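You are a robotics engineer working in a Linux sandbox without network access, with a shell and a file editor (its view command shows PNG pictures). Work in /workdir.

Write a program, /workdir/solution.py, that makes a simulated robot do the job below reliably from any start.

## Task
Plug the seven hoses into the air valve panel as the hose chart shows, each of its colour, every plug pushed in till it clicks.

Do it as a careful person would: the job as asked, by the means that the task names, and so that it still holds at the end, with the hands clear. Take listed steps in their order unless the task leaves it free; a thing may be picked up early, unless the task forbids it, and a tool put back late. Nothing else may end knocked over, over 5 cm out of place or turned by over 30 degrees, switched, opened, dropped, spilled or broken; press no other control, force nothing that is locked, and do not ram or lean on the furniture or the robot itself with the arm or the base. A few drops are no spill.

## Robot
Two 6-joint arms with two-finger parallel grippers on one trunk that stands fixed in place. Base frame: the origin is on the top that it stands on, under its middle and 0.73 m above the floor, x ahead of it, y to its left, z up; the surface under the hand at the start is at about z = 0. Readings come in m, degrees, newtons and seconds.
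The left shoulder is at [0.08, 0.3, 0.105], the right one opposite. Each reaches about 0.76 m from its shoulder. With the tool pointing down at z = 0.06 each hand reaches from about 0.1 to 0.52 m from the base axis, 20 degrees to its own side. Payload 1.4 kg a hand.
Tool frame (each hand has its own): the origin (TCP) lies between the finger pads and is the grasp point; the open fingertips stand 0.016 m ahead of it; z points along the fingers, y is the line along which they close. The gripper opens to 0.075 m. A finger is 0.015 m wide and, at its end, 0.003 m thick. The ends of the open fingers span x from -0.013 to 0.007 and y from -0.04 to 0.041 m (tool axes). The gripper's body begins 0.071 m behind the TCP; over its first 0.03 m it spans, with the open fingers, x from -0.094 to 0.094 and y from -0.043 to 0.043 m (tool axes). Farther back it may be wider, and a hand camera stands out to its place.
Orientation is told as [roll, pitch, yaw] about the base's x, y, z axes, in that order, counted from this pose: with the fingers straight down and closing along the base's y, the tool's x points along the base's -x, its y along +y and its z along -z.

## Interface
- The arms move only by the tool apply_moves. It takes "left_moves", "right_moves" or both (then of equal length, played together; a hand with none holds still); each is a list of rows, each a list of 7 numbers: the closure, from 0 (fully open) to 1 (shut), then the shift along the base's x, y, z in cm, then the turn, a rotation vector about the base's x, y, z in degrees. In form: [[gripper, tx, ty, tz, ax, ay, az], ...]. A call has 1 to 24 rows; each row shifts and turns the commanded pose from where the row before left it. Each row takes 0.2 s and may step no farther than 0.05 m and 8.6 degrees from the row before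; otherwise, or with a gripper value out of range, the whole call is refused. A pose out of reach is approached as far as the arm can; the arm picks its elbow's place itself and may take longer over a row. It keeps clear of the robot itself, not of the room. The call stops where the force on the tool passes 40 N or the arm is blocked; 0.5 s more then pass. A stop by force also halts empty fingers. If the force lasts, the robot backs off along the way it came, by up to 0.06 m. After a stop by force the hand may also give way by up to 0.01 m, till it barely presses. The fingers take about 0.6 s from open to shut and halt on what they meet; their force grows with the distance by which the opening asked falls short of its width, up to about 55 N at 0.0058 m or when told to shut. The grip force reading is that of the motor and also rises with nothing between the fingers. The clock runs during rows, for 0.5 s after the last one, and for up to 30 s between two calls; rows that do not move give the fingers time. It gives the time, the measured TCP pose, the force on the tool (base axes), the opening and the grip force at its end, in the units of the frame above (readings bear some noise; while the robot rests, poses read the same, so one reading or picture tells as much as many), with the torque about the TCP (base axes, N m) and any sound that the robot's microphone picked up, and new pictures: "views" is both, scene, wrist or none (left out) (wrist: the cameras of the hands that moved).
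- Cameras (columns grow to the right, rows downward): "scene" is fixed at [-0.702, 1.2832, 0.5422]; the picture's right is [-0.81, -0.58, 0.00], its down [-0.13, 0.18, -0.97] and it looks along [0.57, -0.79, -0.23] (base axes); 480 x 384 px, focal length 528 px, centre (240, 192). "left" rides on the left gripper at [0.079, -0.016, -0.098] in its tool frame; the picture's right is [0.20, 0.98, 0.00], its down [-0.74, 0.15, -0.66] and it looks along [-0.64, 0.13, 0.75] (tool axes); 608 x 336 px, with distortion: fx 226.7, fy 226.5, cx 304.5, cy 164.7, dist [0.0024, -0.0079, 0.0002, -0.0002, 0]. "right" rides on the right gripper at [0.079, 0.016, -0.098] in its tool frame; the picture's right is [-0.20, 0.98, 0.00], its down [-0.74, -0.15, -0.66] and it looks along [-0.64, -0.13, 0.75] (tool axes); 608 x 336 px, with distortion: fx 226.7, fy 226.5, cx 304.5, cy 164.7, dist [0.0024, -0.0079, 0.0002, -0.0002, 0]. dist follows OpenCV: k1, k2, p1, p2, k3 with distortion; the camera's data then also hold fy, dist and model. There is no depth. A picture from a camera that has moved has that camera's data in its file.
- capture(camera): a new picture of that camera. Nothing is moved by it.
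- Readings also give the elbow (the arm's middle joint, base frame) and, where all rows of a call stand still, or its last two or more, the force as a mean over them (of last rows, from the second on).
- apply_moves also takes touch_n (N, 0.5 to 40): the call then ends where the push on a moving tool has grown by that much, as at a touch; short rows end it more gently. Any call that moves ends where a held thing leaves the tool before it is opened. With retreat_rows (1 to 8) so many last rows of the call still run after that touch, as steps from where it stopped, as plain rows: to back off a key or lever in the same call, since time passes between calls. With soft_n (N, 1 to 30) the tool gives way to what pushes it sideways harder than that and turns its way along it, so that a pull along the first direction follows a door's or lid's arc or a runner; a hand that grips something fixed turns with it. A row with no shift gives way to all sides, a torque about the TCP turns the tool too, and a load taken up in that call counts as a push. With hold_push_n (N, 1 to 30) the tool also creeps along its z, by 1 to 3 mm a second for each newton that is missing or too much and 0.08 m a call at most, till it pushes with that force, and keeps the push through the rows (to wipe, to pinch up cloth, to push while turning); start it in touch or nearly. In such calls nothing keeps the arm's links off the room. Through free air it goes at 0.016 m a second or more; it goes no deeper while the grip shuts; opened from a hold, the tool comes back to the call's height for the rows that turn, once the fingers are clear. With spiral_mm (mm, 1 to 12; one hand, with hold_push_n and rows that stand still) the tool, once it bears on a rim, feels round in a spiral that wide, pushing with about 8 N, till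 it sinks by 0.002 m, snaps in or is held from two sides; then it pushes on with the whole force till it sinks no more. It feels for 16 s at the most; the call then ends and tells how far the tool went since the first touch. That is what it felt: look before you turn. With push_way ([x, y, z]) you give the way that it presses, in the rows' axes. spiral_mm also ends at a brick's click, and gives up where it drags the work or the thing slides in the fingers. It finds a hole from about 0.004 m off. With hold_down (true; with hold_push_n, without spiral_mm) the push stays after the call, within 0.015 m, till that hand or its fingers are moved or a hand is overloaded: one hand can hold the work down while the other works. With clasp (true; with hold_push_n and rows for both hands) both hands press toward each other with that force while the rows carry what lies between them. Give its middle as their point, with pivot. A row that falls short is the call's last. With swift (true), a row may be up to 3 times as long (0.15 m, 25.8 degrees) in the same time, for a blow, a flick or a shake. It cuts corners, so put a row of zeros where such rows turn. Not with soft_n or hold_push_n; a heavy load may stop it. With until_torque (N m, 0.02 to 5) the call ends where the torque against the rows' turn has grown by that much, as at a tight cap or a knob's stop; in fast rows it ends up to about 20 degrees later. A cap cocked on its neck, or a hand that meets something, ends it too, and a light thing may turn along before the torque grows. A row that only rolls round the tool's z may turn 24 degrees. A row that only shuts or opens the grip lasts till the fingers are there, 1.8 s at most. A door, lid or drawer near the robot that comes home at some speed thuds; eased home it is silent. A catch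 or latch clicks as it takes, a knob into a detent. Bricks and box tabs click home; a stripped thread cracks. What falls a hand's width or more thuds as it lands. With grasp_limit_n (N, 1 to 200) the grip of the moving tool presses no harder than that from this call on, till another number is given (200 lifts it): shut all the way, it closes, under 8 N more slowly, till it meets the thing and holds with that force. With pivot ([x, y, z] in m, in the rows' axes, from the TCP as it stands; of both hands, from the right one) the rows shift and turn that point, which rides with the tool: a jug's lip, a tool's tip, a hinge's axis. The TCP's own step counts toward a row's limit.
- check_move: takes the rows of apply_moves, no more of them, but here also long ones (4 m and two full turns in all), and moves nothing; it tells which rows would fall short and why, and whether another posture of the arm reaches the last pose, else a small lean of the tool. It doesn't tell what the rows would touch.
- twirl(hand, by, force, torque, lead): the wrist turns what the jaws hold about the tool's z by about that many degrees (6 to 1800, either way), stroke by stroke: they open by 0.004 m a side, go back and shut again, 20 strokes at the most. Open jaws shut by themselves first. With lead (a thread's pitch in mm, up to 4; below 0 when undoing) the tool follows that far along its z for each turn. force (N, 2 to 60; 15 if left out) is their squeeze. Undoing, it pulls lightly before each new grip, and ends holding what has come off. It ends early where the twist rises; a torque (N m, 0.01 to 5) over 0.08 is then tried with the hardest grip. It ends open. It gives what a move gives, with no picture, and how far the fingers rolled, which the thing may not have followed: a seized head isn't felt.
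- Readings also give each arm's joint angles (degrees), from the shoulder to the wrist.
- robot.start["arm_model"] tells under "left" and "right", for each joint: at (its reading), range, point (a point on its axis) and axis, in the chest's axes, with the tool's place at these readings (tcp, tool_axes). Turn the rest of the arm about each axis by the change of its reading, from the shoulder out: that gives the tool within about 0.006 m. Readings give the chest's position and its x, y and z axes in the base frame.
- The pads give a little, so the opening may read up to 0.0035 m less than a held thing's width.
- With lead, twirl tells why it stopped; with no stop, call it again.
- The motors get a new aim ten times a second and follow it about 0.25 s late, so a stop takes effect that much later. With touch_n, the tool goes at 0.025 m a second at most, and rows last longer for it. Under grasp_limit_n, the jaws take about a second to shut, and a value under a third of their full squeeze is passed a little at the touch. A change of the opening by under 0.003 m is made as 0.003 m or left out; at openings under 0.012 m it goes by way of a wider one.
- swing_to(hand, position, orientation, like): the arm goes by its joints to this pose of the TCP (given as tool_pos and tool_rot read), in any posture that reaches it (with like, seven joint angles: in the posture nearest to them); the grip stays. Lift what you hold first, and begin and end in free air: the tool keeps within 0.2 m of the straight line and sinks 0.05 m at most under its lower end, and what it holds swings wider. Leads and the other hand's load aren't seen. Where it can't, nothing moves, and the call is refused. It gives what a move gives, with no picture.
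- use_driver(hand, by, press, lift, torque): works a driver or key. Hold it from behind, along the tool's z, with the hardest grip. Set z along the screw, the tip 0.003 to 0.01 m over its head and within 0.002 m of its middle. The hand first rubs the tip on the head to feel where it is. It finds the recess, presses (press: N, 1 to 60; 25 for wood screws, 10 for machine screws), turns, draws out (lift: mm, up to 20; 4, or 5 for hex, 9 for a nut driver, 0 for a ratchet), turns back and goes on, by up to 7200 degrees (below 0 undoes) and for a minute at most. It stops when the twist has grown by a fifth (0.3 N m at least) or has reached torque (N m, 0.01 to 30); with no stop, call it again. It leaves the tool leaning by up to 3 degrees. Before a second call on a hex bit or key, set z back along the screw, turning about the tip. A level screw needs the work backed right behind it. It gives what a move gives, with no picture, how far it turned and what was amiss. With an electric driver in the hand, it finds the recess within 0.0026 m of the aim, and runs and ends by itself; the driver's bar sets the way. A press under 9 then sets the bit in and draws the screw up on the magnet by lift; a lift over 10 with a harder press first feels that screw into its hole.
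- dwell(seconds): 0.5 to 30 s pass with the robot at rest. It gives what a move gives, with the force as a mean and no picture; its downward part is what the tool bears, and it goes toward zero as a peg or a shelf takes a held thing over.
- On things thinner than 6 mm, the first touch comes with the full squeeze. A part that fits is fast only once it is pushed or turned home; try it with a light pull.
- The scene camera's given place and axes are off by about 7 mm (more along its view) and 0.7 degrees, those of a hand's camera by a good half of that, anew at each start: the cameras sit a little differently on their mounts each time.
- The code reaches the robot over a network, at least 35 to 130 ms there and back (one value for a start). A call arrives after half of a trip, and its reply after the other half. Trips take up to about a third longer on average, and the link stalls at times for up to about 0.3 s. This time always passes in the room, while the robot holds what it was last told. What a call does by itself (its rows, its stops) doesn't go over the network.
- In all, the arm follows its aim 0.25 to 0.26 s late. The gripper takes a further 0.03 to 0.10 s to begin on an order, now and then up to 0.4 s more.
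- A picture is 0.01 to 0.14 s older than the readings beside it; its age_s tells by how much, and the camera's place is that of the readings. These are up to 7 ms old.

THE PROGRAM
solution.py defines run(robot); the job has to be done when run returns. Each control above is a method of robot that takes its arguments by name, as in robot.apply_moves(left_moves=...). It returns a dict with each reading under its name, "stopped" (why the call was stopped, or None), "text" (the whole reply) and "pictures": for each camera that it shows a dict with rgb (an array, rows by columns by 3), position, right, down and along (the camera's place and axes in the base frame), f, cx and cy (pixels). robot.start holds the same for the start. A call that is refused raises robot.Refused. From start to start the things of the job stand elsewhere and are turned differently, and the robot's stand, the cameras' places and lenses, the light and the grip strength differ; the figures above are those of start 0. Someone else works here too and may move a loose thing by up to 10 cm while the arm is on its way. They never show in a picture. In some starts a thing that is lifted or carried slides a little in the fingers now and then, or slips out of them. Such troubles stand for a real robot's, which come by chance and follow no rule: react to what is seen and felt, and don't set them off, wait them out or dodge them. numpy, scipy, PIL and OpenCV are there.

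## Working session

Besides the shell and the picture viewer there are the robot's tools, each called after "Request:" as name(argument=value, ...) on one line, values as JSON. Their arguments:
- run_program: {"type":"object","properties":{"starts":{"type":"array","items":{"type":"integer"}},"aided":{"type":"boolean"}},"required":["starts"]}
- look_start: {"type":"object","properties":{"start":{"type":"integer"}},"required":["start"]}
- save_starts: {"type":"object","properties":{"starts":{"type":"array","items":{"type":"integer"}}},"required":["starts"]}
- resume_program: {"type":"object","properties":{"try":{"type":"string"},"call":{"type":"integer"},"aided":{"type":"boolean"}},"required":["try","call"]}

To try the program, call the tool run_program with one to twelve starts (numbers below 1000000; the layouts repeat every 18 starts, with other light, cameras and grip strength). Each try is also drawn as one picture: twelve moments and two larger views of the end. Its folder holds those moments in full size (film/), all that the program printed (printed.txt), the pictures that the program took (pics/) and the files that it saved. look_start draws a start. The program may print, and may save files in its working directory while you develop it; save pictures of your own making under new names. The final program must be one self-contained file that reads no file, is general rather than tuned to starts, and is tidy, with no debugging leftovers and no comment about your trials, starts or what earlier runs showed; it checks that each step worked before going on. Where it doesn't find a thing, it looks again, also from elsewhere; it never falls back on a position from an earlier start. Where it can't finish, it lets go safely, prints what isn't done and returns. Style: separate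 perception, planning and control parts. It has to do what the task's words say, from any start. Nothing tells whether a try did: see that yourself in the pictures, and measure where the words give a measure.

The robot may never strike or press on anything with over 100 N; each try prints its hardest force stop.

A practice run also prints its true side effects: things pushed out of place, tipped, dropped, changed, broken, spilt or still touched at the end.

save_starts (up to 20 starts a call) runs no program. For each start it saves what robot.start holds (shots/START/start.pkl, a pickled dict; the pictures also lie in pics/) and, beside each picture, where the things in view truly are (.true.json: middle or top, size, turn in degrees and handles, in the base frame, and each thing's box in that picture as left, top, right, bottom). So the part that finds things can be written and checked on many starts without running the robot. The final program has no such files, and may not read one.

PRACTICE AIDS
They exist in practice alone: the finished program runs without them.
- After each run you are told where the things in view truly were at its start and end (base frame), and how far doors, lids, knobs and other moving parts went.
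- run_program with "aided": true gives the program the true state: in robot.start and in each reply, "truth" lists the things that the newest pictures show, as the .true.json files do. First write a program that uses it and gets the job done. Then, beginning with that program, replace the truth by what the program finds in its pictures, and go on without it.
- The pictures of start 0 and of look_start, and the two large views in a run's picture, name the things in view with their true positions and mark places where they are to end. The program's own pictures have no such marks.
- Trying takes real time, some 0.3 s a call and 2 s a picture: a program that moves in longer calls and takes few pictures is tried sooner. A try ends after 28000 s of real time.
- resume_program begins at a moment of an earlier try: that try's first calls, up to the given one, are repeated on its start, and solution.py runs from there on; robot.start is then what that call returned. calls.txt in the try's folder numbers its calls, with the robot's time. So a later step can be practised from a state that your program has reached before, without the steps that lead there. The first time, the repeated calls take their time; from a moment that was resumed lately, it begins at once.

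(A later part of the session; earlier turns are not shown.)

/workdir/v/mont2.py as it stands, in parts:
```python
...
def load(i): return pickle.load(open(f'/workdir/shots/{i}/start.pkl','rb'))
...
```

```bash
cd /workdir; sed -n 135,165p src/h_hand.py; sed -n 285,400p src/h_hand.py; grep -n "COLLAR_TOP\|BODY_HALF\|STEM\|SEAT" src/a_model.py
```

```text
    def unplug(self, grasp, socket, things):
        """Takes the plug that sits in a socket and draws it out."""
        self.travel(grasp.tool.shifted(0.04 * approach_way(grasp.plug, grasp.tool)), things, grasp.opening)
        for tolerance in (0.004, 0.0015):
            self.look()
            grasp.plug.pose = self.world.seat(socket)
            self.glide(grasp.tool, 0.008)
            self.settle(grasp.tool, tolerance)
        self.close_on(grasp, self.KNOWN)
        if not self.draw_out():
            raise Trouble(f"the plug did not come out of socket {socket}")
        self.lift_tip(0.03)

    def draw_out(self):
        """Pulls the held plug straight up with growing force; returns whether it came out of its socket."""
        pops, q = self.arm.pops, self.joints(self.arm.tool.shifted(0.003 * UP))
        for forces in self.PULLS:
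            self.arm.follow([q] * len(forces), [self.arm.load_for(q, self.tip, UP * force) for force in forces],
                            touching=True)
            if self.tip[2] > COLLAR_TOP:
                self.arm.pops = pops
                return True
        self.arm.follow([q], touching=True)
        return False

    def lift_tip(self, height):
        self.back_off(max(0.003, COLLAR_TOP + height - self.tip[2]) * UP)

    def reach_for(self, grasp, way):
        """Brings the open fingers round the plug; returns how far over the ground they seemed to be at a touch."""
    def rise(self, height):
        self.arm.rise(self.tip, COLLAR_TOP + height - self.tip[2])

    def gauge(self, spot):
        """Rests the plug's tip on a collar, which tells how far it is from the camera; False if that is in doubt."""
        self.hover(spot, 0.006, 0.001)
        before, depth, tip = 0.0, self.dip(0.005, 3), self.held.apply(UP * STEM_END)
        while max(0.003, before + 0.002) < depth < 0.012:
            before, depth = depth, self.dip(0.004, 0, True)
        if depth < -0.009:
            return False
        view, tool = self.see_pressed()
        self.measure_held(view, lambda held: (tool @ held).apply(UP * STEM_END)[2] - COLLAR_TOP)
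        return np.linalg.norm(self.held.apply(UP * STEM_END) - tip) < 0.006

    def brush(self, mouth, way):
        """Sets the tip on the collar beside a hose that lies there, and sweeps that off in this direction."""
        self.gauge(mouth - 0.0035 * way + 0.0055 * np.cross(UP, way))
        self.arm.follow(self.straight_to(self.arm.tool.shifted(0.021 * way - 0.002 * UP), 0.005), touching=True)
        self.lift_tip(0.01)

    def peck(self, socket):
        """Sets the tip down where the mouth most likely is, again and again; returns whether the stem sank in."""
        self.rise(0.004)
        self.hover(self.world.mouth(socket), 0.003, 0.0015)
        self.look()
        search = MouthSearch(self.world.mouth(socket))
        for _ in range(7):
            self.hover(search.best(), 0.003, 0.0005)
            depth, landed = self.dip(0.003, 2.5), self.tip
            if not -0.0005 < depth < 0.0008 and (depth > 0.0033 or self.dip(0.001, 6, True) > 0.003):
                return True
            search.missed(landed)
            self.rise(0.0035)
        return False

    def find_mouth(self, socket, spot, view):
        """Feels for the socket, from a spot on its collar, and returns whether the stem has sunk in."""
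        mouth = self.world.mouth(socket)
        way = hose_on_collar(view, mouth, self.arm.tool @ self.held)
        if way is not None:
            self.brush(mouth, way)
        return self.gauge(mouth + (spot if way is None else -0.005 * way)) and self.peck(socket)

    def press(self, entry, steps, touching=True):
        """Holds the plug upright about its tip, which has entered at this place, and pushes it down."""
        path, loads = [], []
        for depth, force, *lean in steps:
            axis = unit(np.r_[lean, -1])
            path.append(self.joints(tool_for(entry.p - depth * UP - STEM_END * axis, axis, entry.R[:, 0], self.held)))
            loads.append(self.arm.load_for(path[-1], entry.p, -UP * force))
        self.arm.follow(path, loads, rest=1, touching=touching)

    def push_home(self):
        """Pushes a plug whose stem has entered till it clicks, then eases off; returns whether it is home.

        One that clicks late and stands too high has a hose under it, and is drawn out again.
        """
        entry, clicks = Pose(np.r_[self.tip[:2], COLLAR_TOP], (self.arm.tool @ self.held).R), self.arm.clicks
        self.press(entry, self.PUSH, False)
        at_once = self.arm.clicks > clicks
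        if not at_once and self.tip[2] < COLLAR_TOP - 0.0125:
            self.press(entry, self.FIRM_PUSH)
            if self.arm.clicks == clicks:
                self.press(entry, [(0.008, 3, 0, 0)])
                self.see_held_again(self.look())
                self.press(entry, self.PUSH[3:] + self.WOBBLE)
        self.press(entry, [(0.013, 0, 0, 0)])
        return self.arm.clicks > clicks and (at_once or self.tip[2] < COLLAR_TOP - 0.0117 or not self.draw_out())

    def insert(self, insertion, things):
        """Pushes the plug into the socket till it clicks; returns False if it has to be planned anew."""
        if insertion.outset is not None:
            with contextlib.suppress(NoWay):
                self.travel(insertion.outset, things, lift=HANGING_HEIGHT)
        self.travel(insertion.lookout(self.world, self.held), things)
        planned, view = hold_angle(self.held), self.look()
        self.see_held(view)
        for spot in self.COLLAR_SPOTS @ [insertion.closing, np.cross(insertion.closing, UP)]:
            margin = min(self.calibration.margin(self.side, insertion.tool(self.world, self.held, height))
                         for height in (0.006, -0.014))
            if abs(hold_angle(self.held) - planned) > 0.2 or margin < 1:
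                return False
            if self.find_mouth(insertion.socket, spot, view) and self.push_home():
                self.release()
                return True
            self.lift_tip(0.016)
            self.glide(insertion.lookout(self.world, self.held))
            view, self.leeway = self.look(), self.DOUBTED
            self.see_held_again(view)
        raise Trouble(f"the plug did not go into socket {insertion.socket}")

    def release(self):
        self.arm.grip(RELEASE_OPENING)
        self.held = self.grasp = self.leash = None
        self.withdraw()

    def put_down(self, tool, things):
        """Sets a plug that is still held down from this pose, or else from where the hand is, and lets go."""
        if self.arm.width > 0.003:
            with contextlib.suppress(Trouble):
                if self.world.gaps(self.tip[None])[0] < 0.003:
                    self.lift_tip(0.02)
                if tool is not None:
                    self.travel(tool, things)
            with contextlib.suppress(Trouble):
                room = self.world.headroom(self.side, self.arm.tool, PICK_OPENING)
                self.feel_down(self.arm.tool.shifted(-min(room - 0.004, self.tip[2]) * UP))
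        self.release()
43:PLATE_TOP, BLOCK_TOP, COLLAR_MID, COLLAR_TOP = 0.0074, 0.0338, 0.0385, 0.0397
73:BODY_HALF, BODY_FLAT, STEM_END, STEM_RADIUS = 0.012, 0.0065, 0.026, 0.003
74:BODY_RINGS = ((0.006, BODY_HALF), (BODY_FLAT, 0.0115), (BODY_FLAT, -0.0115), (0.006, -BODY_HALF))
75:CONE_END, CONE_RADII, HOSE_RADIUS, RIM_RADIUS, STEM_BEVEL = -0.020, (0.005, 0.0033), 0.002, 0.0054, 0.0015
76:CONE_RINGS = ((CONE_RADII[0], -BODY_HALF), (CONE_RADII[1], CONE_END))
77:STEM_RINGS = ((STEM_RADIUS, BODY_HALF), (STEM_RADIUS, STEM_END))
```

```bash
cd /workdir; ls dev | tr '\n' ' '; echo; ls runs | sed 's/_start.*//' | uniq -c | tr '\n' ' '; echo; ls runs/044_start*/ | head -30; grep -n "def plug_share" -A32 src/*.py; ls *.md dev/*.md 2>/dev/null
```

```text
att.py ba.py ba2.py ba3.py ba4.py base.py blk.py cals.pkl cam.py e1.py e2.py e3.py e_drag.py e_fric.py e_lean.py e_nudge.py e_spiral.py ed.py err1.py f.sh fing.py first.pkl fr.py harness.py heldset.pkl kin.py lg.sh lib.py map.py meta.pkl mk.sh plugs.pkl s2.sh scans selfcol.py sh.sh src_030 src_031 src_033 src_035 src_036 src_037 src_038 src_039 src_044 src_045 st1.py st2.py st3.py st4.py st5.py t1.py t10.py t11.py t12.py t13.py t14.py t15.py t16.py t17.py t18.py t19.py t2.py t20.py t21.py t22.py t23.py t24.py t25.py t26.py t27.py t28.py t29.py t3.py t30.py t31.py t32.py t33.py t34.py t35.py t36.py t37.py t38.py t39.py t4.py t40.py t41.py t42.py t43.py t44.py t45.py t46.py t47.py t48.py t49.py t5.py t50.py t51.py t6.py t7.py t8.py t9.py tab.py tab0.pkl tab1.pkl trace.py traced.pkl undef.py x1.py x10.py x11.py x12.py x13.py x2.py x3.py x4.py x5.py x6.py x7.py x8.py x9.py xlib.py 
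      1 002       1 003       2 004       1 005       1 006       1 007       1 008       1 009       1 010       1 011       1 012       1 013       1 014       1 015       1 016       1 017       1 018       2 019      12 020       4 021       1 022       4 023       2 024       4 025       4 026       3 027       2 028       2 029       4 030       4 031       1 032       4 033       2 034       8 035      12 036       1 037      12 038      12 039       1 040       1 041       1 042       1 043      12 044      12 045 
runs/044_start109/:
calls.txt
ck_108.pkl
ck_12.pkl
ck_136.pkl
ck_174.pkl
ck_229.pkl
ck_268.pkl
ck_311.pkl
ck_349.pkl
ck_450.pkl
ck_493.pkl
ck_50.pkl
ck_547.pkl
ck_592.pkl
ck_631.pkl
ck_672.pkl
ck_703.pkl
dev.txt
film
film.png
flex.pkl
held.pkl
lens.pkl
nudge.pkl
p0002_left.jpg
p0005_right.jpg
p0008_left.jpg
p0010_left.jpg
p0012_left.jpg
src/d_plug.py:345:def plug_share(view, colour, pose):
src/d_plug.py-346-    """The share of a plug's outline at this pose that has its colour, or None if the view cannot tell."""
src/d_plug.py-347-    view = view.of(colour)
src/d_plug.py-348-    if not view.shows(pose.apply(np.outer((-0.008, 0.0, 0.008), UP))).all():
src/d_plug.py-349-        return None
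src/d_plug.py-350-    hits, misses = coverage(view, colour, pose)
src/d_plug.py-351-    return float(hits / (hits + misses)) if hits + misses > 80 else None
src/d_plug.py-352-
src/d_plug.py-353-
src/d_plug.py-354-def hose_on_collar(view, mouth, plug):
src/d_plug.py-355-    """The level direction in which to push a hose off this socket's collar, or None if there is none on it.
src/d_plug.py-356-
src/d_plug.py-357-    plug is the pose of the plug that is held over the socket. A hose that looks too wide is higher up.
src/d_plug.py-358-    """
src/d_plug.py-359-    offsets = grid(*[np.arange(-12, 13) * MM] * 2, [0.0])
src/d_plug.py-360-    places, tint = mouth + offsets + UP * HOSE_RADIUS, view.colours.max(0)
src/d_plug.py-361-    tint[covered(view, plug, [(BODY_FLAT + 0.002, z) for z in (BODY_HALF + 0.001, CONE_END)])] = 0
src/d_plug.py-362-    offsets = offsets[view.shows(places) & (view.sample(tint, places) > 0.6)]
src/d_plug.py-363-    if (np.linalg.norm(offsets, axis=1) < 0.0065).sum() < 5:
src/d_plug.py-364-        return None
src/d_plug.py-365-    spreads, axes = np.linalg.eigh(np.cov(offsets[:, :2].T))
src/d_plug.py-366-    across = np.r_[axes[:, 0], 0.0]
src/d_plug.py-367-    return across * math.copysign(1.0, across @ offsets.mean(0)) if spreads[0] < HOSE_RADIUS ** 2 else None
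src/d_plug.py-368-
src/d_plug.py-369-
src/d_plug.py-370-def slid_to(view, held, miss):
src/d_plug.py-371-    """The held plug, moved along the camera's line of sight until miss(plug) is zero."""
src/d_plug.py-372-    step = MM * unit(held.apply(UP * BODY_HALF) - view.pose.p)
src/d_plug.py-373-    return held.shifted(step * miss(held) / (miss(held) - miss(held.shifted(step))))
src/d_plug.py-374-
src/d_plug.py-375-
src/d_plug.py-376-def off_pads(held):
src/d_plug.py-377-    """How far the plug's axis passes from the middle of the pads."""
```

```bash
cd /workdir; ls runs/044_start*/dev.txt; grep -n -i "snap\|click\|pop" runs/044_start109/dev.txt | head -30; sed -n 1,80p dev/trace.py
```

```text
runs/044_start109/dev.txt
runs/044_start110/dev.txt
runs/044_start111/dev.txt
runs/044_start114/dev.txt
runs/044_start116/dev.txt
runs/044_start118/dev.txt
runs/044_start120/dev.txt
runs/044_start121/dev.txt
runs/044_start122/dev.txt
runs/044_start123/dev.txt
runs/044_start124/dev.txt
runs/044_start125/dev.txt
34:[47]    > heard: snap
73:[105]    > heard: snap
80:[116]    > heard: pop
94:[133]    > heard: snap
125:[171]    > heard: snap
177:[226]    > heard: snap
208:[265]    > heard: snap
246:[308]    > heard: snap
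279:[346]    > heard: snap
344:[447]    > heard: snap
376:[490]    > heard: snap
420:[544]    > heard: snap
454:[589]    > heard: snap
496:[628]    > heard: snap
529:[669]    > heard: snap
620:[742]    > heard: snap


# ---------------- dev harness ----------------
import pickle, time, traceback, os, sys, types
np.set_printoptions(suppress=True, precision=1, linewidth=220)
SPY=None; T0=time.time(); DEPTH=[0]; D=math.degrees
def log(*a):
    with open('dev.txt','a') as f: print('[%d]'%(SPY.n if SPY else 0)+' '*DEPTH[0],*a,file=f)
class Spy:
    def __init__(s,robot,n0=0):
        s.r=robot; s.start=robot.start; s.Refused=robot.Refused; s.n=n0; s.truth=[]; s.t=0; s.pics=0; s.last=None
    def __getattr__(s,name):
        if name.startswith('__'): raise AttributeError(name)
        f=getattr(s.r,name)
        def g(**k):
            try: r=f(**k)
            except s.Refused as e: log('REFUSED',e); raise
            s.n+=1; s.t=r.get('time_s',s.t)
            if name=='capture': s.truth=r.get('truth',[]); s.pics+=1; cv2.imwrite('p%04d_%s.jpg'%(s.n,k['camera']),r["pictures"][k["camera"]]['rgb'][...,2::-1],[1,92])
            if r.get('stopped'): log('STOP',r['stopped'][:70])
            for l in r['text'].split('\n'):
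                if not l.startswith(('left_','right_','time_s','chest','stopped','left joints','right joints')) and 'stops so far' not in l and name!='capture' and l.strip(): log('>',l[:200])
            return r
        return g
    def __reduce__(s): return (dict,())
def hs(h): return 'none' if h is None else 'p%s phi %.0f along %.1f'%(h.p*1000,D(hold_angle(h)),hold_place(h)*1000)
def ps(p): return 'none' if p is None else '%s %s ax%s sc %.2f'%(p.colour,(p.pose.p*1000).round(),(p.axis*10),p.score)
def near_truth(colour,x):
    P=[t for t in SPY.truth if t['name']==colour+' hose plug']
    if not P: return None
    return min(P,key=lambda t:np.linalg.norm(np.array(t['centre'])-x))
def ts(colour,pose):
    x=pose.apply(UP*0.0031); t=near_truth(colour,x)
    return '' if t is None else '| truth d%s tilt %s (est %.0f)'%(((np.array(t['centre'])-x)*1000).round(),t['tilt'],D(math.acos(min(1,abs(pose.R[2,2])))))
def wrap(owner,name,before=None,after=None):
    f=owner[name] if isinstance(owner,dict) else getattr(owner,name)
    def g(*a,**k):
        if before: log(name,before(*a,**k))
        DEPTH[0]+=1; t=time.time()
        try: r=f(*a,**k)
        except Trouble as e:
            if not hasattr(e,'said'): e.said=1; log('TROUBLE',name,e)
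            raise
        finally: DEPTH[0]-=1
        if after: log(name,'->',after(r,*a,**k),'(%.1fs)'%(time.time()-t) if time.time()-t>1.5 else '')
        return r
    if isinstance(owner,dict): owner[name]=g
    else: setattr(owner,name,g)
def tl(T): return '%s h %.0f lean %.0f'%((T.p*1000).round(),D(math.atan2(-T.R[0,1],T.R[1,1])),D(math.acos(min(1,-T.R[2,2]))))
def tipof(h,i): return ((h.arm.tool@h.held).apply(UP*STEM_END)-h.world.mouth(i.socket))*1000
def save_ck(job,*a):
    JOB[0]=job; vp={s:h.viewpoints for s,h in job.hands.items()}
    for h in job.hands.values(): h.viewpoints=None; h.arm.reply=None
    pickle.dump(job,open('ck_%d.pkl'%SPY.n,'wb'))
    if not os.path.exists('lens.pkl'): pickle.dump({s:v.lens for s,v in vp.items()},open('lens.pkl','wb'))
    for s,h in job.hands.items(): h.viewpoints=vp[s]
    return '==== %s sim %.0f real %.0f pics %d'%(a,SPY.t,time.time()-T0,SPY.pics)
G=globals()
_fhp=fit_held_plug
def fit_held_plug(view,colour,expected,miss,leeway):
    h=JOB[0].hands[JOB[0].active]; v=copy.copy(view); v.grey=v.colours=None; v.horizon=v.horizon>0
    with open('held.pkl','ab') as f: pickle.dump((SPY.n,h.side,v,colour,expected,h.arm.tool,SPY.truth,h.arm.width),f)
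    r=_fhp(view,colour,expected,miss,leeway)
    if not r[1] and abs(hold_angle(expected)-1.45)<0.5: log('UNCLEAR',hs(r[0]))
    return r
JOB=[None]; COST=[0]
_gr=Planner.grasp
def _gr2(*a):
    r=_gr(*a); COST[0]=r[0]; return r
Planner.grasp=_gr2
wrap(Job,'plug_in',save_ck)
wrap(Job,'find_panel',None,lambda r,j:'%d views %s'%(len(r),j.calibration.state[:3]*1000))
wrap(Job,'survey',None,lambda r,j,*a,**k:'%s dot %s'%([len(j.world.loose(c)) for c in COLOURS],j.world.dot is not None))
wrap(Job,'scan',None,lambda r,j,*a:ps(r.plug)+(ts(r.colour,r.plug.pose) if r.plug else '')+' views %d sure %d'%(len(r.views),r.sure))
def _lo(h,sw):
    tool=sw.pose(h.world,h.held,1.0)[0]; f=h.arm.follow; out=[]
    def g(*a,**k):
        r=f(*a,**k); d=h.arm.tool.apply(PAD)-tool.apply(PAD); i=sw.inward(h.world); out.append(np.array([-d@i,d@np.cross(UP,i),d[2]])*1000); return r
    h.arm.follow=g
    try: return _lean(h,sw)
```

```bash
cd /workdir; sed -n 1,134p src/h_hand.py
```

```text
class Hand:
    """What one arm can do: travel, look, and take, stand up, insert and put back a plug."""

    # The grip in which a plug can be turned, and how far the fingers give way in that turn.
    LIGHT_GRIP, FLEX = 5, 0.0025
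    # How far a held plug can lie beside the middle between the fingers.
    PLAY = 0.0008
    # By how much the angle of a held plug may be off: if it is known, if it is reckoned, and after a miss.
    KNOWN, RECKONED, DOUBTED = 0.2, 0.4, 0.6
    # Where the plug's tip is set down on a socket's collar, across and along the fingers.
    COLLAR_SPOTS = np.array([(5, 0), (-5, 0), (0, 5), (5, 0)]) * MM
    # Steps of a push: how far the plug's tip is aimed under the socket's mouth, the force, and a lean.
    PUSH = ([(0.005, 1, 0, 0)] * 2
            + [(0.007, 4, 0, 0), (0.009, 8, 0, 0), (0.011, 12, 0, 0), (0.012, 16, 0, 0), (0.014, 20, 0, 0)])
    FIRM_PUSH = [(0.015, 24, 0, 0), (0.015, 27, 0, 0)]
    WOBBLE = [(0.014, 24, 0.045 * math.cos(a), 0.045 * math.sin(a)) for a in np.arange(12) * math.pi / 5] + FIRM_PUSH
    PULLS = ((4, 8, 12, 15), (18, 21), (24, 27))

    def __init__(self, arm, world):
        self.arm, self.world, self.side, self.calibration = arm, world, arm.side, world.calibration
        self.held = self.grasp = self.leash = self.viewpoints = None
        self.last_angle, self.leeway, self.among_loops = math.inf, self.DOUBTED, False

    def joints(self, tool):
        q = self.calibration.joints(self.side, tool)
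        if q is None or self.arm.kinematics.margin(q) < -1:
            raise NoWay("a pose is out of reach")
        return q

    def run(self, path):
        """Follows a joint path through free air; where the arm is held up, it goes some of the way back."""
        way = [self.arm.q] + path
        if self.arm.follow(path) or not self.arm.arrives():
            reached = np.abs(np.array(way) - self.arm.q).max(1).argmin()
            self.arm.follow(way[reached::-1][:6], touching=True)
            if self.held is None:
                self.withdraw()
            raise HeldUp(f"the {self.side} arm was held up")

    def straight_to(self, tool, step):
        return [self.joints(pose) for pose in line(self.arm.tool, tool, step)]

    def glide(self, tool, step=0.015):
        self.run(self.straight_to(tool, step))

    def settle(self, tool, tolerance):
        for _ in range(4):
            if np.linalg.norm((self.arm.tool.p - tool.p) * (1, 1, 0.5)) > tolerance:
                self.glide(tool)

    def feel_down(self, tool):
        """Goes towards a pose until something is touched; returns whether it was."""
        return bool(self.arm.follow(self.straight_to(tool, 0.004), rest=0, touch_n=3))

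    def back_off(self, shift):
        """Eases any push, then moves by as much of the shift as is in reach."""
        tool, path = self.arm.tool, [self.arm.q]
        for pose in line(tool, tool.shifted(shift), 0.012):
            q = self.calibration.joints(self.side, pose)
            if q is None or self.arm.kinematics.margin(q) < -0.5:
                break
            path.append(q)
        self.arm.follow(path, touching=True)

    def withdraw(self):
        """Draws the fingers back out of the hoses' loops; the next travel then begins by rising over them."""
        self.back_off(0.07 * unit(UP - self.arm.tool.R[:, 2]))
        self.among_loops = True

    def travel(self, tool, things, opening=None, lift=0.0):
        """Goes to a pose through free air, keeping off these soft things as far as can be."""
        if opening is not None:
            self.arm.closure = 1 - opening / FULL_OPENING
        width = 0.013 if self.held is not None else round(FULL_OPENING * (1 - self.arm.closure), 3)
        path = plan_route(self.world, SoftThings(things), self.side, self.arm.q, self.joints(tool), width,
                          self.held, self.leash, max(lift, LOOP_HEIGHT * self.among_loops))
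        self.among_loops = False
        if path is None:
            raise NoWay(f"no free way for the {self.side} hand")
        self.run(path)

    def look(self):
        """A view from this hand, after the panel in it has been used to tell where the hand is."""
        view = self.arm.picture()
        self.calibration.see_panel(self.side, self.arm.q, view, tuple(self.world.seated))
        return view.at(self.calibration.camera(self.side, self.arm.q))

    def find_again(self, grasp, drop=0.0):
        """Updates the grasp from a new view; drop is how much higher the hand was reckoned than it is."""
        view = self.look()
        plug = refind_plug(view.at(view.pose.shifted(-drop * UP)), grasp.plug)
        if plug is not None:
            grasp.plug.pose = plug.pose
        return plug is not None

    def take(self, grasp, things):
        """Takes a loose plug and lifts it."""
        way, planned = approach_way(grasp.plug, grasp.tool), grasp.plug.pose
        self.travel(grasp.tool.shifted(0.045 * way), things, grasp.opening)
        if not self.find_again(grasp):
            raise Trouble(f"the {grasp.plug.colour} plug is no longer where it was")
        play = min(grasp.opening, PICK_OPENING) / 2 - BODY_FLAT - 0.002
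        for correction in range(4):
            if self.calibration.margin(self.side, grasp.tool) < 0 or grasp.plug.axis @ planned.R[:, 2] < 0.7:
                raise Trouble(f"the {grasp.plug.colour} plug has moved")
            gap = self.reach_for(grasp, way)
            drop = gap if -0.003 < gap < 0.0055 and grasp.plug.pose.p[2] < 0.03 else 0.0
            if not self.find_again(grasp, drop):
                break
            room = self.world.headroom(self.side, grasp.tool, grasp.opening)
            error = (grasp.tool.p - self.arm.tool.p) * (1, 1, 0.6 * (grasp.plug.is_steep and room > 0.002))
            error -= grasp.closing * (1 - 0.0025 / play) * (error @ grasp.closing)
            if np.linalg.norm(error) < 0.0025 + 0.001 * correction:
                break
        else:
            raise Trouble(f"the {grasp.plug.colour} plug keeps moving away")
        squeeze = -self.world.headroom(self.side, grasp.tool, grasp.opening)
        if gap - drop > 0.002 or (squeeze > 0.002 and abs(grasp.closing[2]) > 0.1):
            self.arm.grip(SNUG_OPENING)
            self.feel_down(self.arm.tool.shifted(-(max(0.0, self.arm.tool.p[2] - grasp.tool.p[2]) + 0.004) * UP))
        if self.arm.tool.p[2] - drop > grasp.tool.p[2] + max(0.007, squeeze + 0.002):
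            raise Trouble("the fingers did not get down to the plug")
        self.close_on(grasp, self.RECKONED, drop)
        self.back_off(0.04 * UP)

    def close_on(self, grasp, leeway, drop=0.0):
        self.arm.grip(0.0)
        if not 0.0105 < self.arm.width < 0.0155:
            raise Trouble("the fingers did not close on the plug's body")
        seen = self.arm.tool.shifted(-drop * UP).inverse() @ grasp.plug.pose
        self.held = Pose(seen.p * (1, 0, 1), spin_frame(seen.R[:, 2] * (1, 0, 1), np.array([0.0, 1.0, 0.0])))
        self.grasp, self.last_angle, self.leeway = grasp, math.inf, leeway
```

```bash
cd /workdir; cat > dev/t52.py <<'E'
import pickle,glob,sys,numpy as np,collections
import __main__
class Any:
    def __init__(s,*a,**k): pass
    def __setstate__(s,st): pass
class U(pickle.Unpickler):
    def find_class(s,m,n):
        if m.startswith('numpy') or m in('builtins','collections'): return super().find_class(m,n)
        return Any
for d in sorted(glob.glob('runs/03[5-9]_*')+glob.glob('runs/04[0-4]_*')):
    try: f=open(d+'/held.pkl','rb')
    except: continue
    ser=collections.defaultdict(list)
    while True:
        try: r=U(f).load()
        except EOFError: break
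        except Exception as e: print(d,e); break
        for t in r[6]:
            if t['name'].endswith('plug') and 0.047<t['centre'][2]<0.057 and t.get('tilt',0) is not None:
                k=(t['name'][:3],round(t['centre'][0]/0.004),round(t['centre'][1]/0.004))
                ser[k].append((r[0],round(t['centre'][2]*1000,1),t['tilt']))
    for k,v in ser.items():
        if len(v)>2 and max(z for _,z,_ in v)>50.3:
            out=[];last=None
            for n,z,t in v:
                if z!=last: out.append((n,z,t)); last=z
            print(d[5:],k[0],k[1]*4,k[2]*4,out[:12],'last',v[-1])
E
timeout 200 python3 dev/t52.py
```

```text
035_start21 red 388 0 [(122, 52.0, 1)] last (2718, 52.0, 2)
035_start21 blu 284 20 [(930, 49.0, 3), (1829, 52.0, 2), (2121, 53.0, 1), (2289, 49.0, 1), (2710, 50.0, 1)] last (2718, 50.0, 1)
035_start21 blu 304 -28 [(1403, 51.0, 49), (1451, 50.0, 53)] last (1671, 50.0, 53)
035_start21 blu 344 20 [(1475, 56.0, 5), (1491, 49.0, 1), (1776, 50.0, 6), (2121, 51.0, 3), (2223, 52.0, 1)] last (2223, 52.0, 1)
035_start21 blu 284 64 [(1642, 51.0, 1), (1776, 49.0, 2)] last (2715, 49.0, 2)
035_start22 yel 376 -116 [(362, 53.0, 4), (385, 49.0, 2)] last (2326, 49.0, 0)
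035_start22 blu 236 -40 [(530, 50.0, 67), (762, 55.0, 73), (792, 50.0, 67)] last (792, 50.0, 67)
035_start22 blu 344 20 [(2190, 54.0, 3), (2209, 49.0, 1)] last (2326, 49.0, 1)
035_start29 blu 328 56 [(1734, 50.0, 6), (1767, 52.0, 2), (1773, 51.0, 2), (1775, 52.0, 1), (1801, 51.0, 2), (2712, 52.0, 1)] last (2818, 52.0, 1)
035_start31 blu 284 264 [(808, 52.0, 0), (827, 51.0, 3), (962, 52.0, 1), (981, 51.0, 0), (1021, 52.0, 1), (1109, 49.0, 2)] last (1301, 49.0, 2)
035_start31 blu 280 264 [(846, 52.0, 2), (865, 51.0, 2)] last (1001, 51.0, 2)
035_start33 blu 328 204 [(877, 52.0, 1), (1104, 49.0, 1)] last (1174, 49.0, 1)
036_start63 blu 344 -32 [(124, 54.0, 3), (140, 49.0, 1)] last (322, 49.0, 0)
038_start74 yel 376 -116 [(575, 49.0, 1), (605, 52.0, 1)] last (762, 52.0, 1)
038_start76 red 460 16 [(497, 54.0, 4), (545, 49.0, 0)] last (808, 49.0, 0)
039_start100 yel 364 -216 [(427, 51.0, 1), (462, 49.0, 1)] last (811, 49.0, 1)
039_start105 red 388 48 [(206, 52.0, 2), (1016, 49.0, 0)] last (1155, 49.0, 1)
039_start91 blu 284 20 [(562, 52.0, 2)] last (1269, 52.0, 1)
039_start91 blu 376 0 [(835, 51.0, 48)] last (845, 51.0, 48)
039_start91 blu 376 4 [(855, 51.0, 50)] last (862, 51.0, 50)
039_start91 blu 384 16 [(898, 51.0, 49), (900, 49.0, 57)] last (1062, 49.0, 56)
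039_start93 red 388 0 [(220, 51.0, 1)] last (783, 51.0, 0)
039_start95 red 388 100 [(231, 51.0, 2)] last (387, 51.0, 2)
039_start95 red 388 96 [(395, 51.0, 2)] last (478, 51.0, 1)
039_start95 red 392 96 [(516, 51.0, 1)] last (596, 51.0, 1)
039_start95 blu 328 256 [(557, 49.0, 0), (588, 51.0, 2), (817, 49.0, 2)] last (952, 49.0, 2)
039_start95 blu 280 164 [(640, 51.0, 3)] last (695, 51.0, 3)
039_start95 blu 284 160 [(786, 51.0, 2)] last (952, 51.0, 1)
044_start121 yel 232 68 [(446, 49.0, 66), (637, 53.0, 67), (732, 54.0, 68)] last (732, 54.0, 68)
044_start121 blu 284 220 [(863, 52.0, 1)] last (1147, 52.0, 1)
```

```bash
cd /workdir; for r in runs/04[0-3]_*; do echo $r $(stat -c %y $r/film.png | cut -c12-19) $(wc -l < $r/calls.txt) $(tail -1 $r/calls.txt) $(head -1 $r/dev.txt | cut -c1-60); done; stat -c '%y %n' dev/src_039 dev/src_044 runs/039_start91/film.png runs/044_start109/film.png; grep -n "^def \|^class \|    def " src/c_track.py src/d_plug.py; sed -n '/^def coverage/,/^def /p;/^def fit_plug/,/^def /p' src/d_plug.py
```

```text
runs/040_start1 00:00:00 12 12 9.9 s capture
runs/041_start1 00:00:00 22 22 20.7 s capture
runs/042_start1 00:00:00 1 1 1.6 s swing_to
runs/043_start1 00:00:00 22 22 18.2 s capture
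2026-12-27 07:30:52.278645136 +0000 dev/src_039
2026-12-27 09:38:01.075313524 +0000 dev/src_044
1970-01-01 00:00:00.000000000 +0000 runs/039_start91/film.png
1970-01-01 00:00:00.000000000 +0000 runs/044_start109/film.png
src/c_track.py:7:def edge_normals(view, points, tangents, outward):
src/c_track.py:16:def find_edges(image, pixels, normals, reach):
src/c_track.py:30:def best_shift(image, pixels, normals, reach, cap):
src/c_track.py:41:def robust_step(residual, x, prior_information, scale, noise):
src/c_track.py:55:def fit_camera(view, image, outline, covariance, reaches, least_rise, shift_reach):
src/c_track.py:76:        def residual(t):
src/c_track.py:86:def finger_outline(side, opening):
src/c_track.py:102:def gripper_horizon(view, side, opening):
src/c_track.py:116:def panel_outline(eye, filled=()):
src/c_track.py:147:def track_panel(view, covariance, filled=()):
src/c_track.py:152:    def outline(current):
src/c_track.py:164:def search_panel(view):
src/c_track.py:187:def find_chart_dots(view, panel):
src/c_track.py:198:class Calibration:
src/c_track.py:210:    def __init__(self, kinematics, mounts):
src/c_track.py:223:    def _span(self, side):
src/c_track.py:228:    def panel(self):
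src/c_track.py:231:    def mount(self, side):
src/c_track.py:234:    def _joint_error(self, side, q):
src/c_track.py:238:    def _shift(self, side):
src/c_track.py:242:    def tool(self, side, q):
src/c_track.py:246:    def true_joints(self, side, tool):
src/c_track.py:250:    def joints(self, side, tool):
src/c_track.py:255:    def margin(self, side, tool):
src/c_track.py:260:    def camera(self, side, q):
src/c_track.py:263:    def arm_moved(self, side, q):
src/c_track.py:273:    def strained(self, side):
src/c_track.py:281:    def place_panel(self, place):
src/c_track.py:287:    def _update(self, jacobian, twist, information, floor):
src/c_track.py:298:    def see_fingers(self, side, view, opening):
src/c_track.py:321:    def see_panel(self, side, q, view, filled):
src/d_plug.py:7:def plug_pose(centre, axis):
src/d_plug.py:14:def plug_outline(view, pose):
src/d_plug.py:41:def colour_midpoints(view, pixels, normals):
src/d_plug.py:52:def body_marks(view, colour, pose):
src/d_plug.py:58:def rim_marks(view, colour, pose):
src/d_plug.py:65:def stem_marks(view, colour, pose):
src/d_plug.py:75:def fit_plug(views, colour, guess, spread, reaches=(4, 3, 2, 2), kinds=(body_marks,)):
src/d_plug.py:101:        def residual(t):
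src/d_plug.py:111:class Plug:
src/d_plug.py:120:    def axis(self):
src/d_plug.py:124:    def rear(self):
src/d_plug.py:128:    def lies_flat(self):
src/d_plug.py:132:    def is_steep(self):
src/d_plug.py:136:def fullness(view, colour, points, radius):
src/d_plug.py:153:def plug_scores(views, colour, centres, axes):
src/d_plug.py:172:def pick_plugs(views, colour, centres, axes, spread):
src/d_plug.py:189:def shows_well(view, points):
src/d_plug.py:195:def plug_coloured(view, colour, points):
src/d_plug.py:202:def find_lying_plugs(view, colour, allowed):
src/d_plug.py:212:def find_plugs(views, colour, allowed, middle, radius):
src/d_plug.py:230:def plug_hints(views, colour, allowed, middle, radius):
src/d_plug.py:240:def refind_plug(view, plug):
src/d_plug.py:260:def joined(view, colour, a, b):
src/d_plug.py:271:def trace_hose(views, colour, guess):
src/d_plug.py:279:    def length(curves):
src/d_plug.py:297:def spin_frame(axis, closing):
src/d_plug.py:304:def holding(angle, along):
src/d_plug.py:310:def hold_angle(held):
src/d_plug.py:314:def hold_place(held):
src/d_plug.py:318:def swivelled(held, angle):
src/d_plug.py:324:def tool_for(centre, axis, closing, held):
src/d_plug.py:328:def covered(view, pose, *parts):
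src/d_plug.py:339:def coverage(view, colour, pose):
src/d_plug.py:345:def plug_share(view, colour, pose):
src/d_plug.py:354:def hose_on_collar(view, mouth, plug):
src/d_plug.py:370:def slid_to(view, held, miss):
src/d_plug.py:376:def off_pads(held):
src/d_plug.py:381:def tilt_evidence(view, colour, held):
src/d_plug.py:385:    def rises(radius, places):
src/d_plug.py:395:def best_hold(view, colour, expected, angles):
src/d_plug.py:412:def points_back(view, colour, expected):
src/d_plug.py:419:def is_upright(held, leeway=0.0):
src/d_plug.py:423:def fit_held_plug(view, colour, expected, miss, leeway):
def fit_plug(views, colour, guess, spread, reaches=(4, 3, 2, 2), kinds=(body_marks,)):
    """Fits the plug's edges to one or more views.

    spread is the guess's standard error in the plug's own frame: a shift, then a turn. A seventh
    unknown lets the outline swell, as it does in a blurred picture. Returns the pose and the share
    of its edges that were met.
    """
    prior, x = np.diag(1 / np.r_[spread, 0.3] ** 2), np.zeros(7)
    for reach in reaches:
        pose, marks, count = guess @ Pose(x[:3], turn(x[3:6])), [], 0
        for view, kind in itertools.product(views, kinds):
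            points, tangents, rising, image, least = kind(view, colour, pose)
            keep = view.shows(pose.apply(points))
            if keep.any():
                pixels, normals = edge_normals(view, pose.apply(points[keep]), tangents[keep] @ pose.R.T,
                                               rising[keep] @ pose.R.T)
                offsets, rise = find_edges(image, pixels, normals, reach)
                if kind is not rim_marks:
                    offsets += colour_midpoints(view, pixels + offsets[:, None] * normals, normals)
                found = rise > least
                marks.append((view, points[keep][found], (pixels + offsets[:, None] * normals)[found], normals[found],
                              kind is body_marks))
                count += keep.sum()
        if sum(len(mark[1]) for mark in marks) < 8:
            return guess, 0.0

        def residual(t):
            moved = guess @ Pose(t[:3], turn(t[3:6]))
            return np.concatenate([((view.project(moved.apply(points)) - targets) * normals).sum(1) + swells * t[6]
                                   for view, points, targets, normals, swells in marks])

        x, _, errors = robust_step(residual, x, prior, 0.5 * reach + 0.2, 0.5)
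    return guess @ Pose(x[:3], turn(x[3:6])), float((np.abs(errors) < 0.7).sum() / max(count, 20))


@dataclass(eq=False)
class Plug:
    """A plug as it was seen; where known, with the way that its hose curls and with points along that."""
    colour: str
    pose: Pose
    score: float = 1.0
    curl: np.ndarray = None
    hose: np.ndarray = None

    @property
    def axis(self):
        return self.pose.R[:, 2]

    @property
    def rear(self):
        return self.pose.apply(UP * CONE_END)

    @property
    def lies_flat(self):
        return self.pose.p[2] < 0.011 and abs(self.axis[2]) < 0.25

    @property
    def is_steep(self):
        return abs(self.axis[2]) > 0.4


def fullness(view, colour, points, radius):
def coverage(view, colour, pose):
    """How many pixels within the outline of the plug's body have its colour, and how many have not."""
    coloured = view.colours[COLOURS.index(colour)][covered(view, pose, BODY_RINGS)]
    return coloured.sum(), (1 - coloured).sum()


def plug_share(view, colour, pose):head: cannot open 'runs/040_start1/dev.txt' for reading: No such file or directory
head: cannot open 'runs/041_start1/dev.txt' for reading: No such file or directory
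head: cannot open 'runs/042_start1/dev.txt' for reading: No such file or directory
head: cannot open 'runs/043_start1/dev.txt' for reading: No such file or directory
```

```bash
cd /workdir; sed -n '/^class Calibration/,$p' src/c_track.py; sed -n '/^class View/,/^class /p' src/b_geometry.py src/c_track.py | head -120
```

```text
class Calibration:
    """Kalman filter for where the panel, the tools and the hand cameras truly are.

    Its state: the panel's x, y and yaw, and for each arm the joints' offsets, their sag under
    gravity, the camera's place on its mount, a shift of the whole arm, and a rest that fades as
    the arm moves on.
    """

    SPREADS = np.r_[[0.03] * 6, [0.002] * 6, [0.003] * 3, [0.006] * 3, [0.003] * 3, [0.0004] * 3, [0.0025] * 6]
    OFFSET, SAG, MOUNT = slice(0, 6), slice(6, 12), slice(12, 18)
    SHIFT, DRIFT, SLACK = slice(18, 21), slice(21, 24), slice(24, 30)

    def __init__(self, kinematics, mounts):
        self.kinematics, self.mounts = kinematics, mounts
        self.state = np.zeros(3 + 2 * len(self.SPREADS))
        self.covariance = np.diag(np.r_[np.zeros(3), self.SPREADS, self.SPREADS] ** 2)
        self.last_q = {}
        for side, arm in kinematics.items():
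            # In the middle of its reach an arm reads its position well, whatever its joints' offsets.
            middle = Pose(arm.base * [1, 1, 0] + [0.33, 0, 0.11], np.diag([-1.0, 1.0, -1.0]))
            _, at, axes = arm.chain(arm.inverse(middle))
            mix = np.eye(len(self.state))
            mix[self._span(side), self._span(side)][self.SHIFT, self.OFFSET] = -np.cross(axes, middle.p - at).T
            self.covariance = mix @ self.covariance @ mix.T

    def _span(self, side):
        first = 3 + SIDES.index(side) * len(self.SPREADS)
        return slice(first, first + len(self.SPREADS))

    @property
    def panel(self):
        return Pose(np.r_[self.state[:2], 0.0], turn(UP * self.state[2]))

    def mount(self, side):
        return self.mounts[side].moved(self.state[self._span(side)][self.MOUNT])

    def _joint_error(self, side, q):
        x = self.state[self._span(side)]
        return np.degrees(x[self.OFFSET] + x[self.SLACK] + x[self.SAG] * self.kinematics[side].gravity_torques(q))

    def _shift(self, side):
        x = self.state[self._span(side)]
        return x[self.SHIFT] + x[self.DRIFT]

    def tool(self, side, q):
        """The tool's true pose at these joint readings."""
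        return self.kinematics[side].forward(q + self._joint_error(side, q)).shifted(self._shift(side))

    def true_joints(self, side, tool):
        """The angles that the joints truly have at this pose, or None."""
        return self.kinematics[side].inverse(tool.shifted(-self._shift(side)))

    def joints(self, side, tool):
        """The joint readings at which the tool truly has this pose, or None."""
        q = self.true_joints(side, tool)
        return None if q is None else q - self._joint_error(side, q - self._joint_error(side, q))

    def margin(self, side, tool):
        """Degrees that the joints keep from their limits at this pose; quick and rough."""
        q, offsets = self.true_joints(side, tool), np.degrees(self.state[self._span(side)][self.OFFSET])
        return -90.0 if q is None else self.kinematics[side].margin(q - offsets)

    def camera(self, side, q):
        return self.tool(side, q) @ self.mount(side)

    def arm_moved(self, side, q):
        travel = np.abs(q - self.last_q.get(side, q)).max()
        self.last_q[side] = q
        rest = np.arange(self.DRIFT.start, self.SLACK.stop)
        index, keep = self._span(side).start + rest, math.exp(-travel / 30)
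        self.state[index] *= keep
        self.covariance[index] *= keep
        self.covariance[:, index] *= keep
        self.covariance[index, index] += (1 - keep ** 2) * self.SPREADS[rest] ** 2

    def strained(self, side):
        """A copy that allows for this arm being bent by a push."""
        other = copy.copy(self)
        other.state, other.covariance = self.state.copy(), self.covariance.copy()
        slack = self._span(side).start + np.arange(self.SLACK.start, self.SLACK.stop)
        other.covariance[slack, slack] += 0.008 ** 2
        return other

    def place_panel(self, place):
        """Starts the panel's estimate anew."""
        self.state[:3] = place
        self.covariance[:3], self.covariance[:, :3] = 0, 0
        self.covariance[:3, :3] = np.diag([0.025, 0.025, 0.05]) ** 2

    def _update(self, jacobian, twist, information, floor):
        """Takes in a fitted twist; the fit had this filter's own spread as its prior."""
        spread = jacobian @ self.covariance @ jacobian.T
        evidence = (information + np.linalg.inv(spread)) @ twist
        soften = np.linalg.inv(np.eye(6) + information @ np.diag(np.repeat(floor, 3) ** 2))
        information, evidence = soften @ information, soften @ evidence
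        gain = self.covariance @ jacobian.T @ np.linalg.inv(np.eye(6) + information @ spread)
        self.state += gain @ evidence
        self.covariance -= gain @ information @ jacobian @ self.covariance
        self.covariance = (self.covariance + self.covariance.T) / 2

    def see_fingers(self, side, view, opening):
        """Learns the camera's place on its mount from the open fingers."""
        jacobian = np.zeros((6, len(self.state)))
        jacobian[:, self._span(side)][:, self.MOUNT] = np.eye(6)
        spread = jacobian @ self.covariance @ jacobian.T
        outline, mount = finger_outline(side, opening), self.mount(side)
        image = 250 * np.log(view.grey + 150)
        starts = [np.zeros(6)] + [s * np.sqrt(np.diag(spread)) * (np.arange(6) == k)
                                  for k in range(3) for s in (-1.5, 1.5)]
        fits = []
        for start in starts:
            twist, _, matched = fit_camera(view.at(mount.moved(start)), image, lambda _: outline, spread,
                                           (12, 8, 5, 3, 2), 6.0, 0)
            fits.append((matched.mean(), start + twist))
            if matched.mean() > 0.85:
                break
        share, twist = max(fits, key=lambda fit: fit[0])
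        if share < 0.6:
            return False
        _, information, _ = fit_camera(view.at(mount.moved(twist)), image, lambda _: outline, spread, (2,), 6.0, 0)
        self._update(jacobian, twist, information, (1e-4, 1e-3))
        return True

    def see_panel(self, side, q, view, filled):
        """Learns from the panel's edges in a hand camera's picture; returns how many matched."""
        panel, tool, camera = self.panel, self.tool(side, q), self.camera(side, q)
        _, at, axes = self.kinematics[side].chain(q)
        by_joint = np.vstack([np.cross(axes, camera.p - at).T, axes.T])
        jacobian = np.zeros((6, len(self.state)))
        jacobian[:2, :2] = -np.eye(2)
        jacobian[:, 2] = -np.r_[np.cross(UP, camera.p - panel.p), UP]
        jacobian[:, self._span(side)] = np.hstack([
            by_joint, by_joint * self.kinematics[side].gravity_torques(q), np.kron(np.eye(2), tool.R),
            np.eye(6)[:, :3], np.eye(6)[:, :3], by_joint])
        jacobian = np.kron(np.eye(2), panel.R.T) @ jacobian
        spread = jacobian @ self.covariance @ jacobian.T
        twist, information, matched = track_panel(view.at(panel.inverse() @ camera), spread, filled)
        if matched.sum() < 45 or matched.mean() < 0.45:
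            return 0
        self._update(jacobian, twist, information, (1e-4, 4e-4))
        return int(matched.sum())
class View:
    """One picture with the lens and the pose (right, down, along) of its camera."""

    def __init__(self, picture):
        self.rgb = np.ascontiguousarray(picture["rgb"][..., :3])
        self.grey = cv2.GaussianBlur(self.rgb.astype(np.float32).mean(2), (0, 0), 0.5)
        u, _, vt = np.linalg.svd(np.column_stack([picture["right"], picture["down"], picture["along"]]))
        self.pose = Pose(np.array(picture["position"], float), u @ vt)
        self.focal = np.array([picture["f"], picture.get("fy", picture["f"])])
        self.centre = np.array([picture["cx"], picture["cy"]])
        self.dist = np.array(picture.get("dist", np.zeros(5)), float)
        self.size = np.array(self.grey.shape[::-1])
        self.horizon = np.full(self.grey.shape, np.inf)
        red, green, blue = cv2.GaussianBlur(self.rgb.astype(np.float32), (0, 0), 0.5).transpose(2, 0, 1)
        tints = np.array([red - 1.2 * green, green - 1.2 * blue, blue - np.maximum(red, 0.6 * green)])
        # From 0 to 1, how surely a pixel has each of the hoses' colours.
        self.colours = np.clip(tints / (np.array([red, green, blue]) + 12) / 0.42, 0, 1)

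    def at(self, pose):
        other = copy.copy(self)
        other.pose = pose
        return other

    def cut_off(self, horizon):
        """This view with nothing shown beyond the given distance at each pixel."""
        other = copy.copy(self)
        other.horizon = np.minimum(self.horizon, horizon)
        return other

    def behind(self, frame, boxes):
        """This view without what the boxes, given in that frame, hide."""
        width, height = self.size // 2
        rays = self.rays(grid(np.arange(height), np.arange(width))[:, ::-1] * 2 + 0.5) @ frame.R
        distance = first_hit(boxes, frame.local(self.pose.p), rays).reshape(height, width)
        return self.cut_off(np.kron(distance, np.ones((2, 2))) + 0.003)

    def of(self, colour):
        """This view without what hoses of the other colours hide."""
        others = np.delete(self.colours, COLOURS.index(colour), axis=0).max(0)
        return self.cut_off(np.where(others > 0.6, 0, np.inf))

    def _distortion(self, x, y):
        k1, k2, p1, p2, k3 = self.dist
        r2 = np.minimum(x * x + y * y, 4.0)
        gain = r2 * (k1 + r2 * (k2 + r2 * k3))
        return (x * gain + 2 * p1 * x * y + p2 * (r2 + 2 * x * x),
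                y * gain + 2 * p2 * x * y + p1 * (r2 + 2 * y * y))

    def project(self, points):
        local = self.pose.local(points)
        depth = np.maximum(local[..., 2], 1e-3)
        x, y = np.clip(local[..., 0] / depth, -20, 20), np.clip(local[..., 1] / depth, -20, 20)
        dx, dy = self._distortion(x, y)
        return np.stack([x + dx, y + dy], -1) * self.focal + self.centre

    def rays(self, pixels):
        seen = (np.asarray(pixels, float) - self.centre) / self.focal
        x, y = seen[..., 0], seen[..., 1]
        for _ in range(4):
            dx, dy = self._distortion(x, y)
            x, y = seen[..., 0] - dx, seen[..., 1] - dy
        return unit(np.stack([x, y, np.ones_like(x)], -1) @ self.pose.R.T)

    def on_level(self, pixels, z):
        rays = self.rays(pixels)
        return self.pose.p + rays * ((z - self.pose.p[2]) / np.minimum(rays[..., 2], -1e-3))[..., None]

    def depth(self, points):
        return self.pose.local(points)[..., 2]

    def shows(self, points, border=3):
        """Which points lie in the picture and are not known to be hidden."""
        pixels = self.project(points)
        inside = ((pixels >= border) & (pixels <= self.size - 1 - border)).all(-1)
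        index = np.clip(np.rint(pixels), 0, self.size - 1).astype(int)
        near = np.linalg.norm(points - self.pose.p, axis=-1) < self.horizon[index[..., 1], index[..., 0]]
        return inside & near & (self.depth(points) > 0.02)

    def sample(self, image, points):
        pixels = self.project(points)
        return map_coordinates(image, [pixels[..., 1], pixels[..., 0]], order=1, mode="nearest")


# ======================================================================================
# Perception: edges, the gripper and the panel
# ======================================================================================

def edge_normals(view, points, tangents, outward):
    """Picture positions of edge points and the unit normals that point outward there."""
    pixels = view.project(points)
    along = view.project(points + 1e-4 * tangents) - pixels
    normals = unit(np.stack([-along[:, 1], along[:, 0]], 1))
    side = ((view.project(points + 1e-4 * outward) - pixels) * normals).sum(1)
    return pixels, normals * np.where(side < 0, -1, 1)[:, None]


def find_edges(image, pixels, normals, reach):
    """Offset and strength of the steepest rise of the image along each normal."""
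    steps = np.arange(-reach - 1, reach + 1.01, 0.5)
    along = np.stack([-normals[:, 1], normals[:, 0]], 1)
    line = pixels[:, None] + steps[:, None] * normals[:, None]
    profile = sum(map_coordinates(image, (line + k * along[:, None]).T[::-1], order=1, mode="nearest").T
                  for k in (-0.7, 0.0, 0.7)) / 3
    slope = profile[:, 2:] - profile[:, :-2]
    best = (slope[:, 1:-1] * (1 - 0.4 * (steps[2:-2] / reach) ** 2)).argmax(1) + 1
    before, peak, after = (slope[np.arange(len(slope)), best + k] for k in (-1, 0, 1))
    fraction = np.clip(0.5 * (before - after) / np.minimum(before - 2 * peak + after, -1e-6), -1, 1)
    return steps[best + 1] + 0.5 * fraction, peak * (np.abs(fraction) < 1)


def best_shift(image, pixels, normals, reach, cap):
    """The shift of the whole outline that lays it on the most rising edges."""
    smooth = cv2.GaussianBlur(image, (0, 0), 1.2)
    gy, gx = np.gradient(smooth)
    shifts = grid(*[np.arange(-reach, reach + 1, 1 if reach < 10 else 2)] * 2)
    spots = np.clip(np.rint(pixels).astype(int) + shifts[:, None], 0, np.array(image.shape[::-1]) - 1)
    x, y = spots[..., 0], spots[..., 1]
    rise = gx[y, x] * normals[:, 0] + gy[y, x] * normals[:, 1]
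    return shifts[np.clip(rise, -cap, cap).sum(1).argmax()]
```

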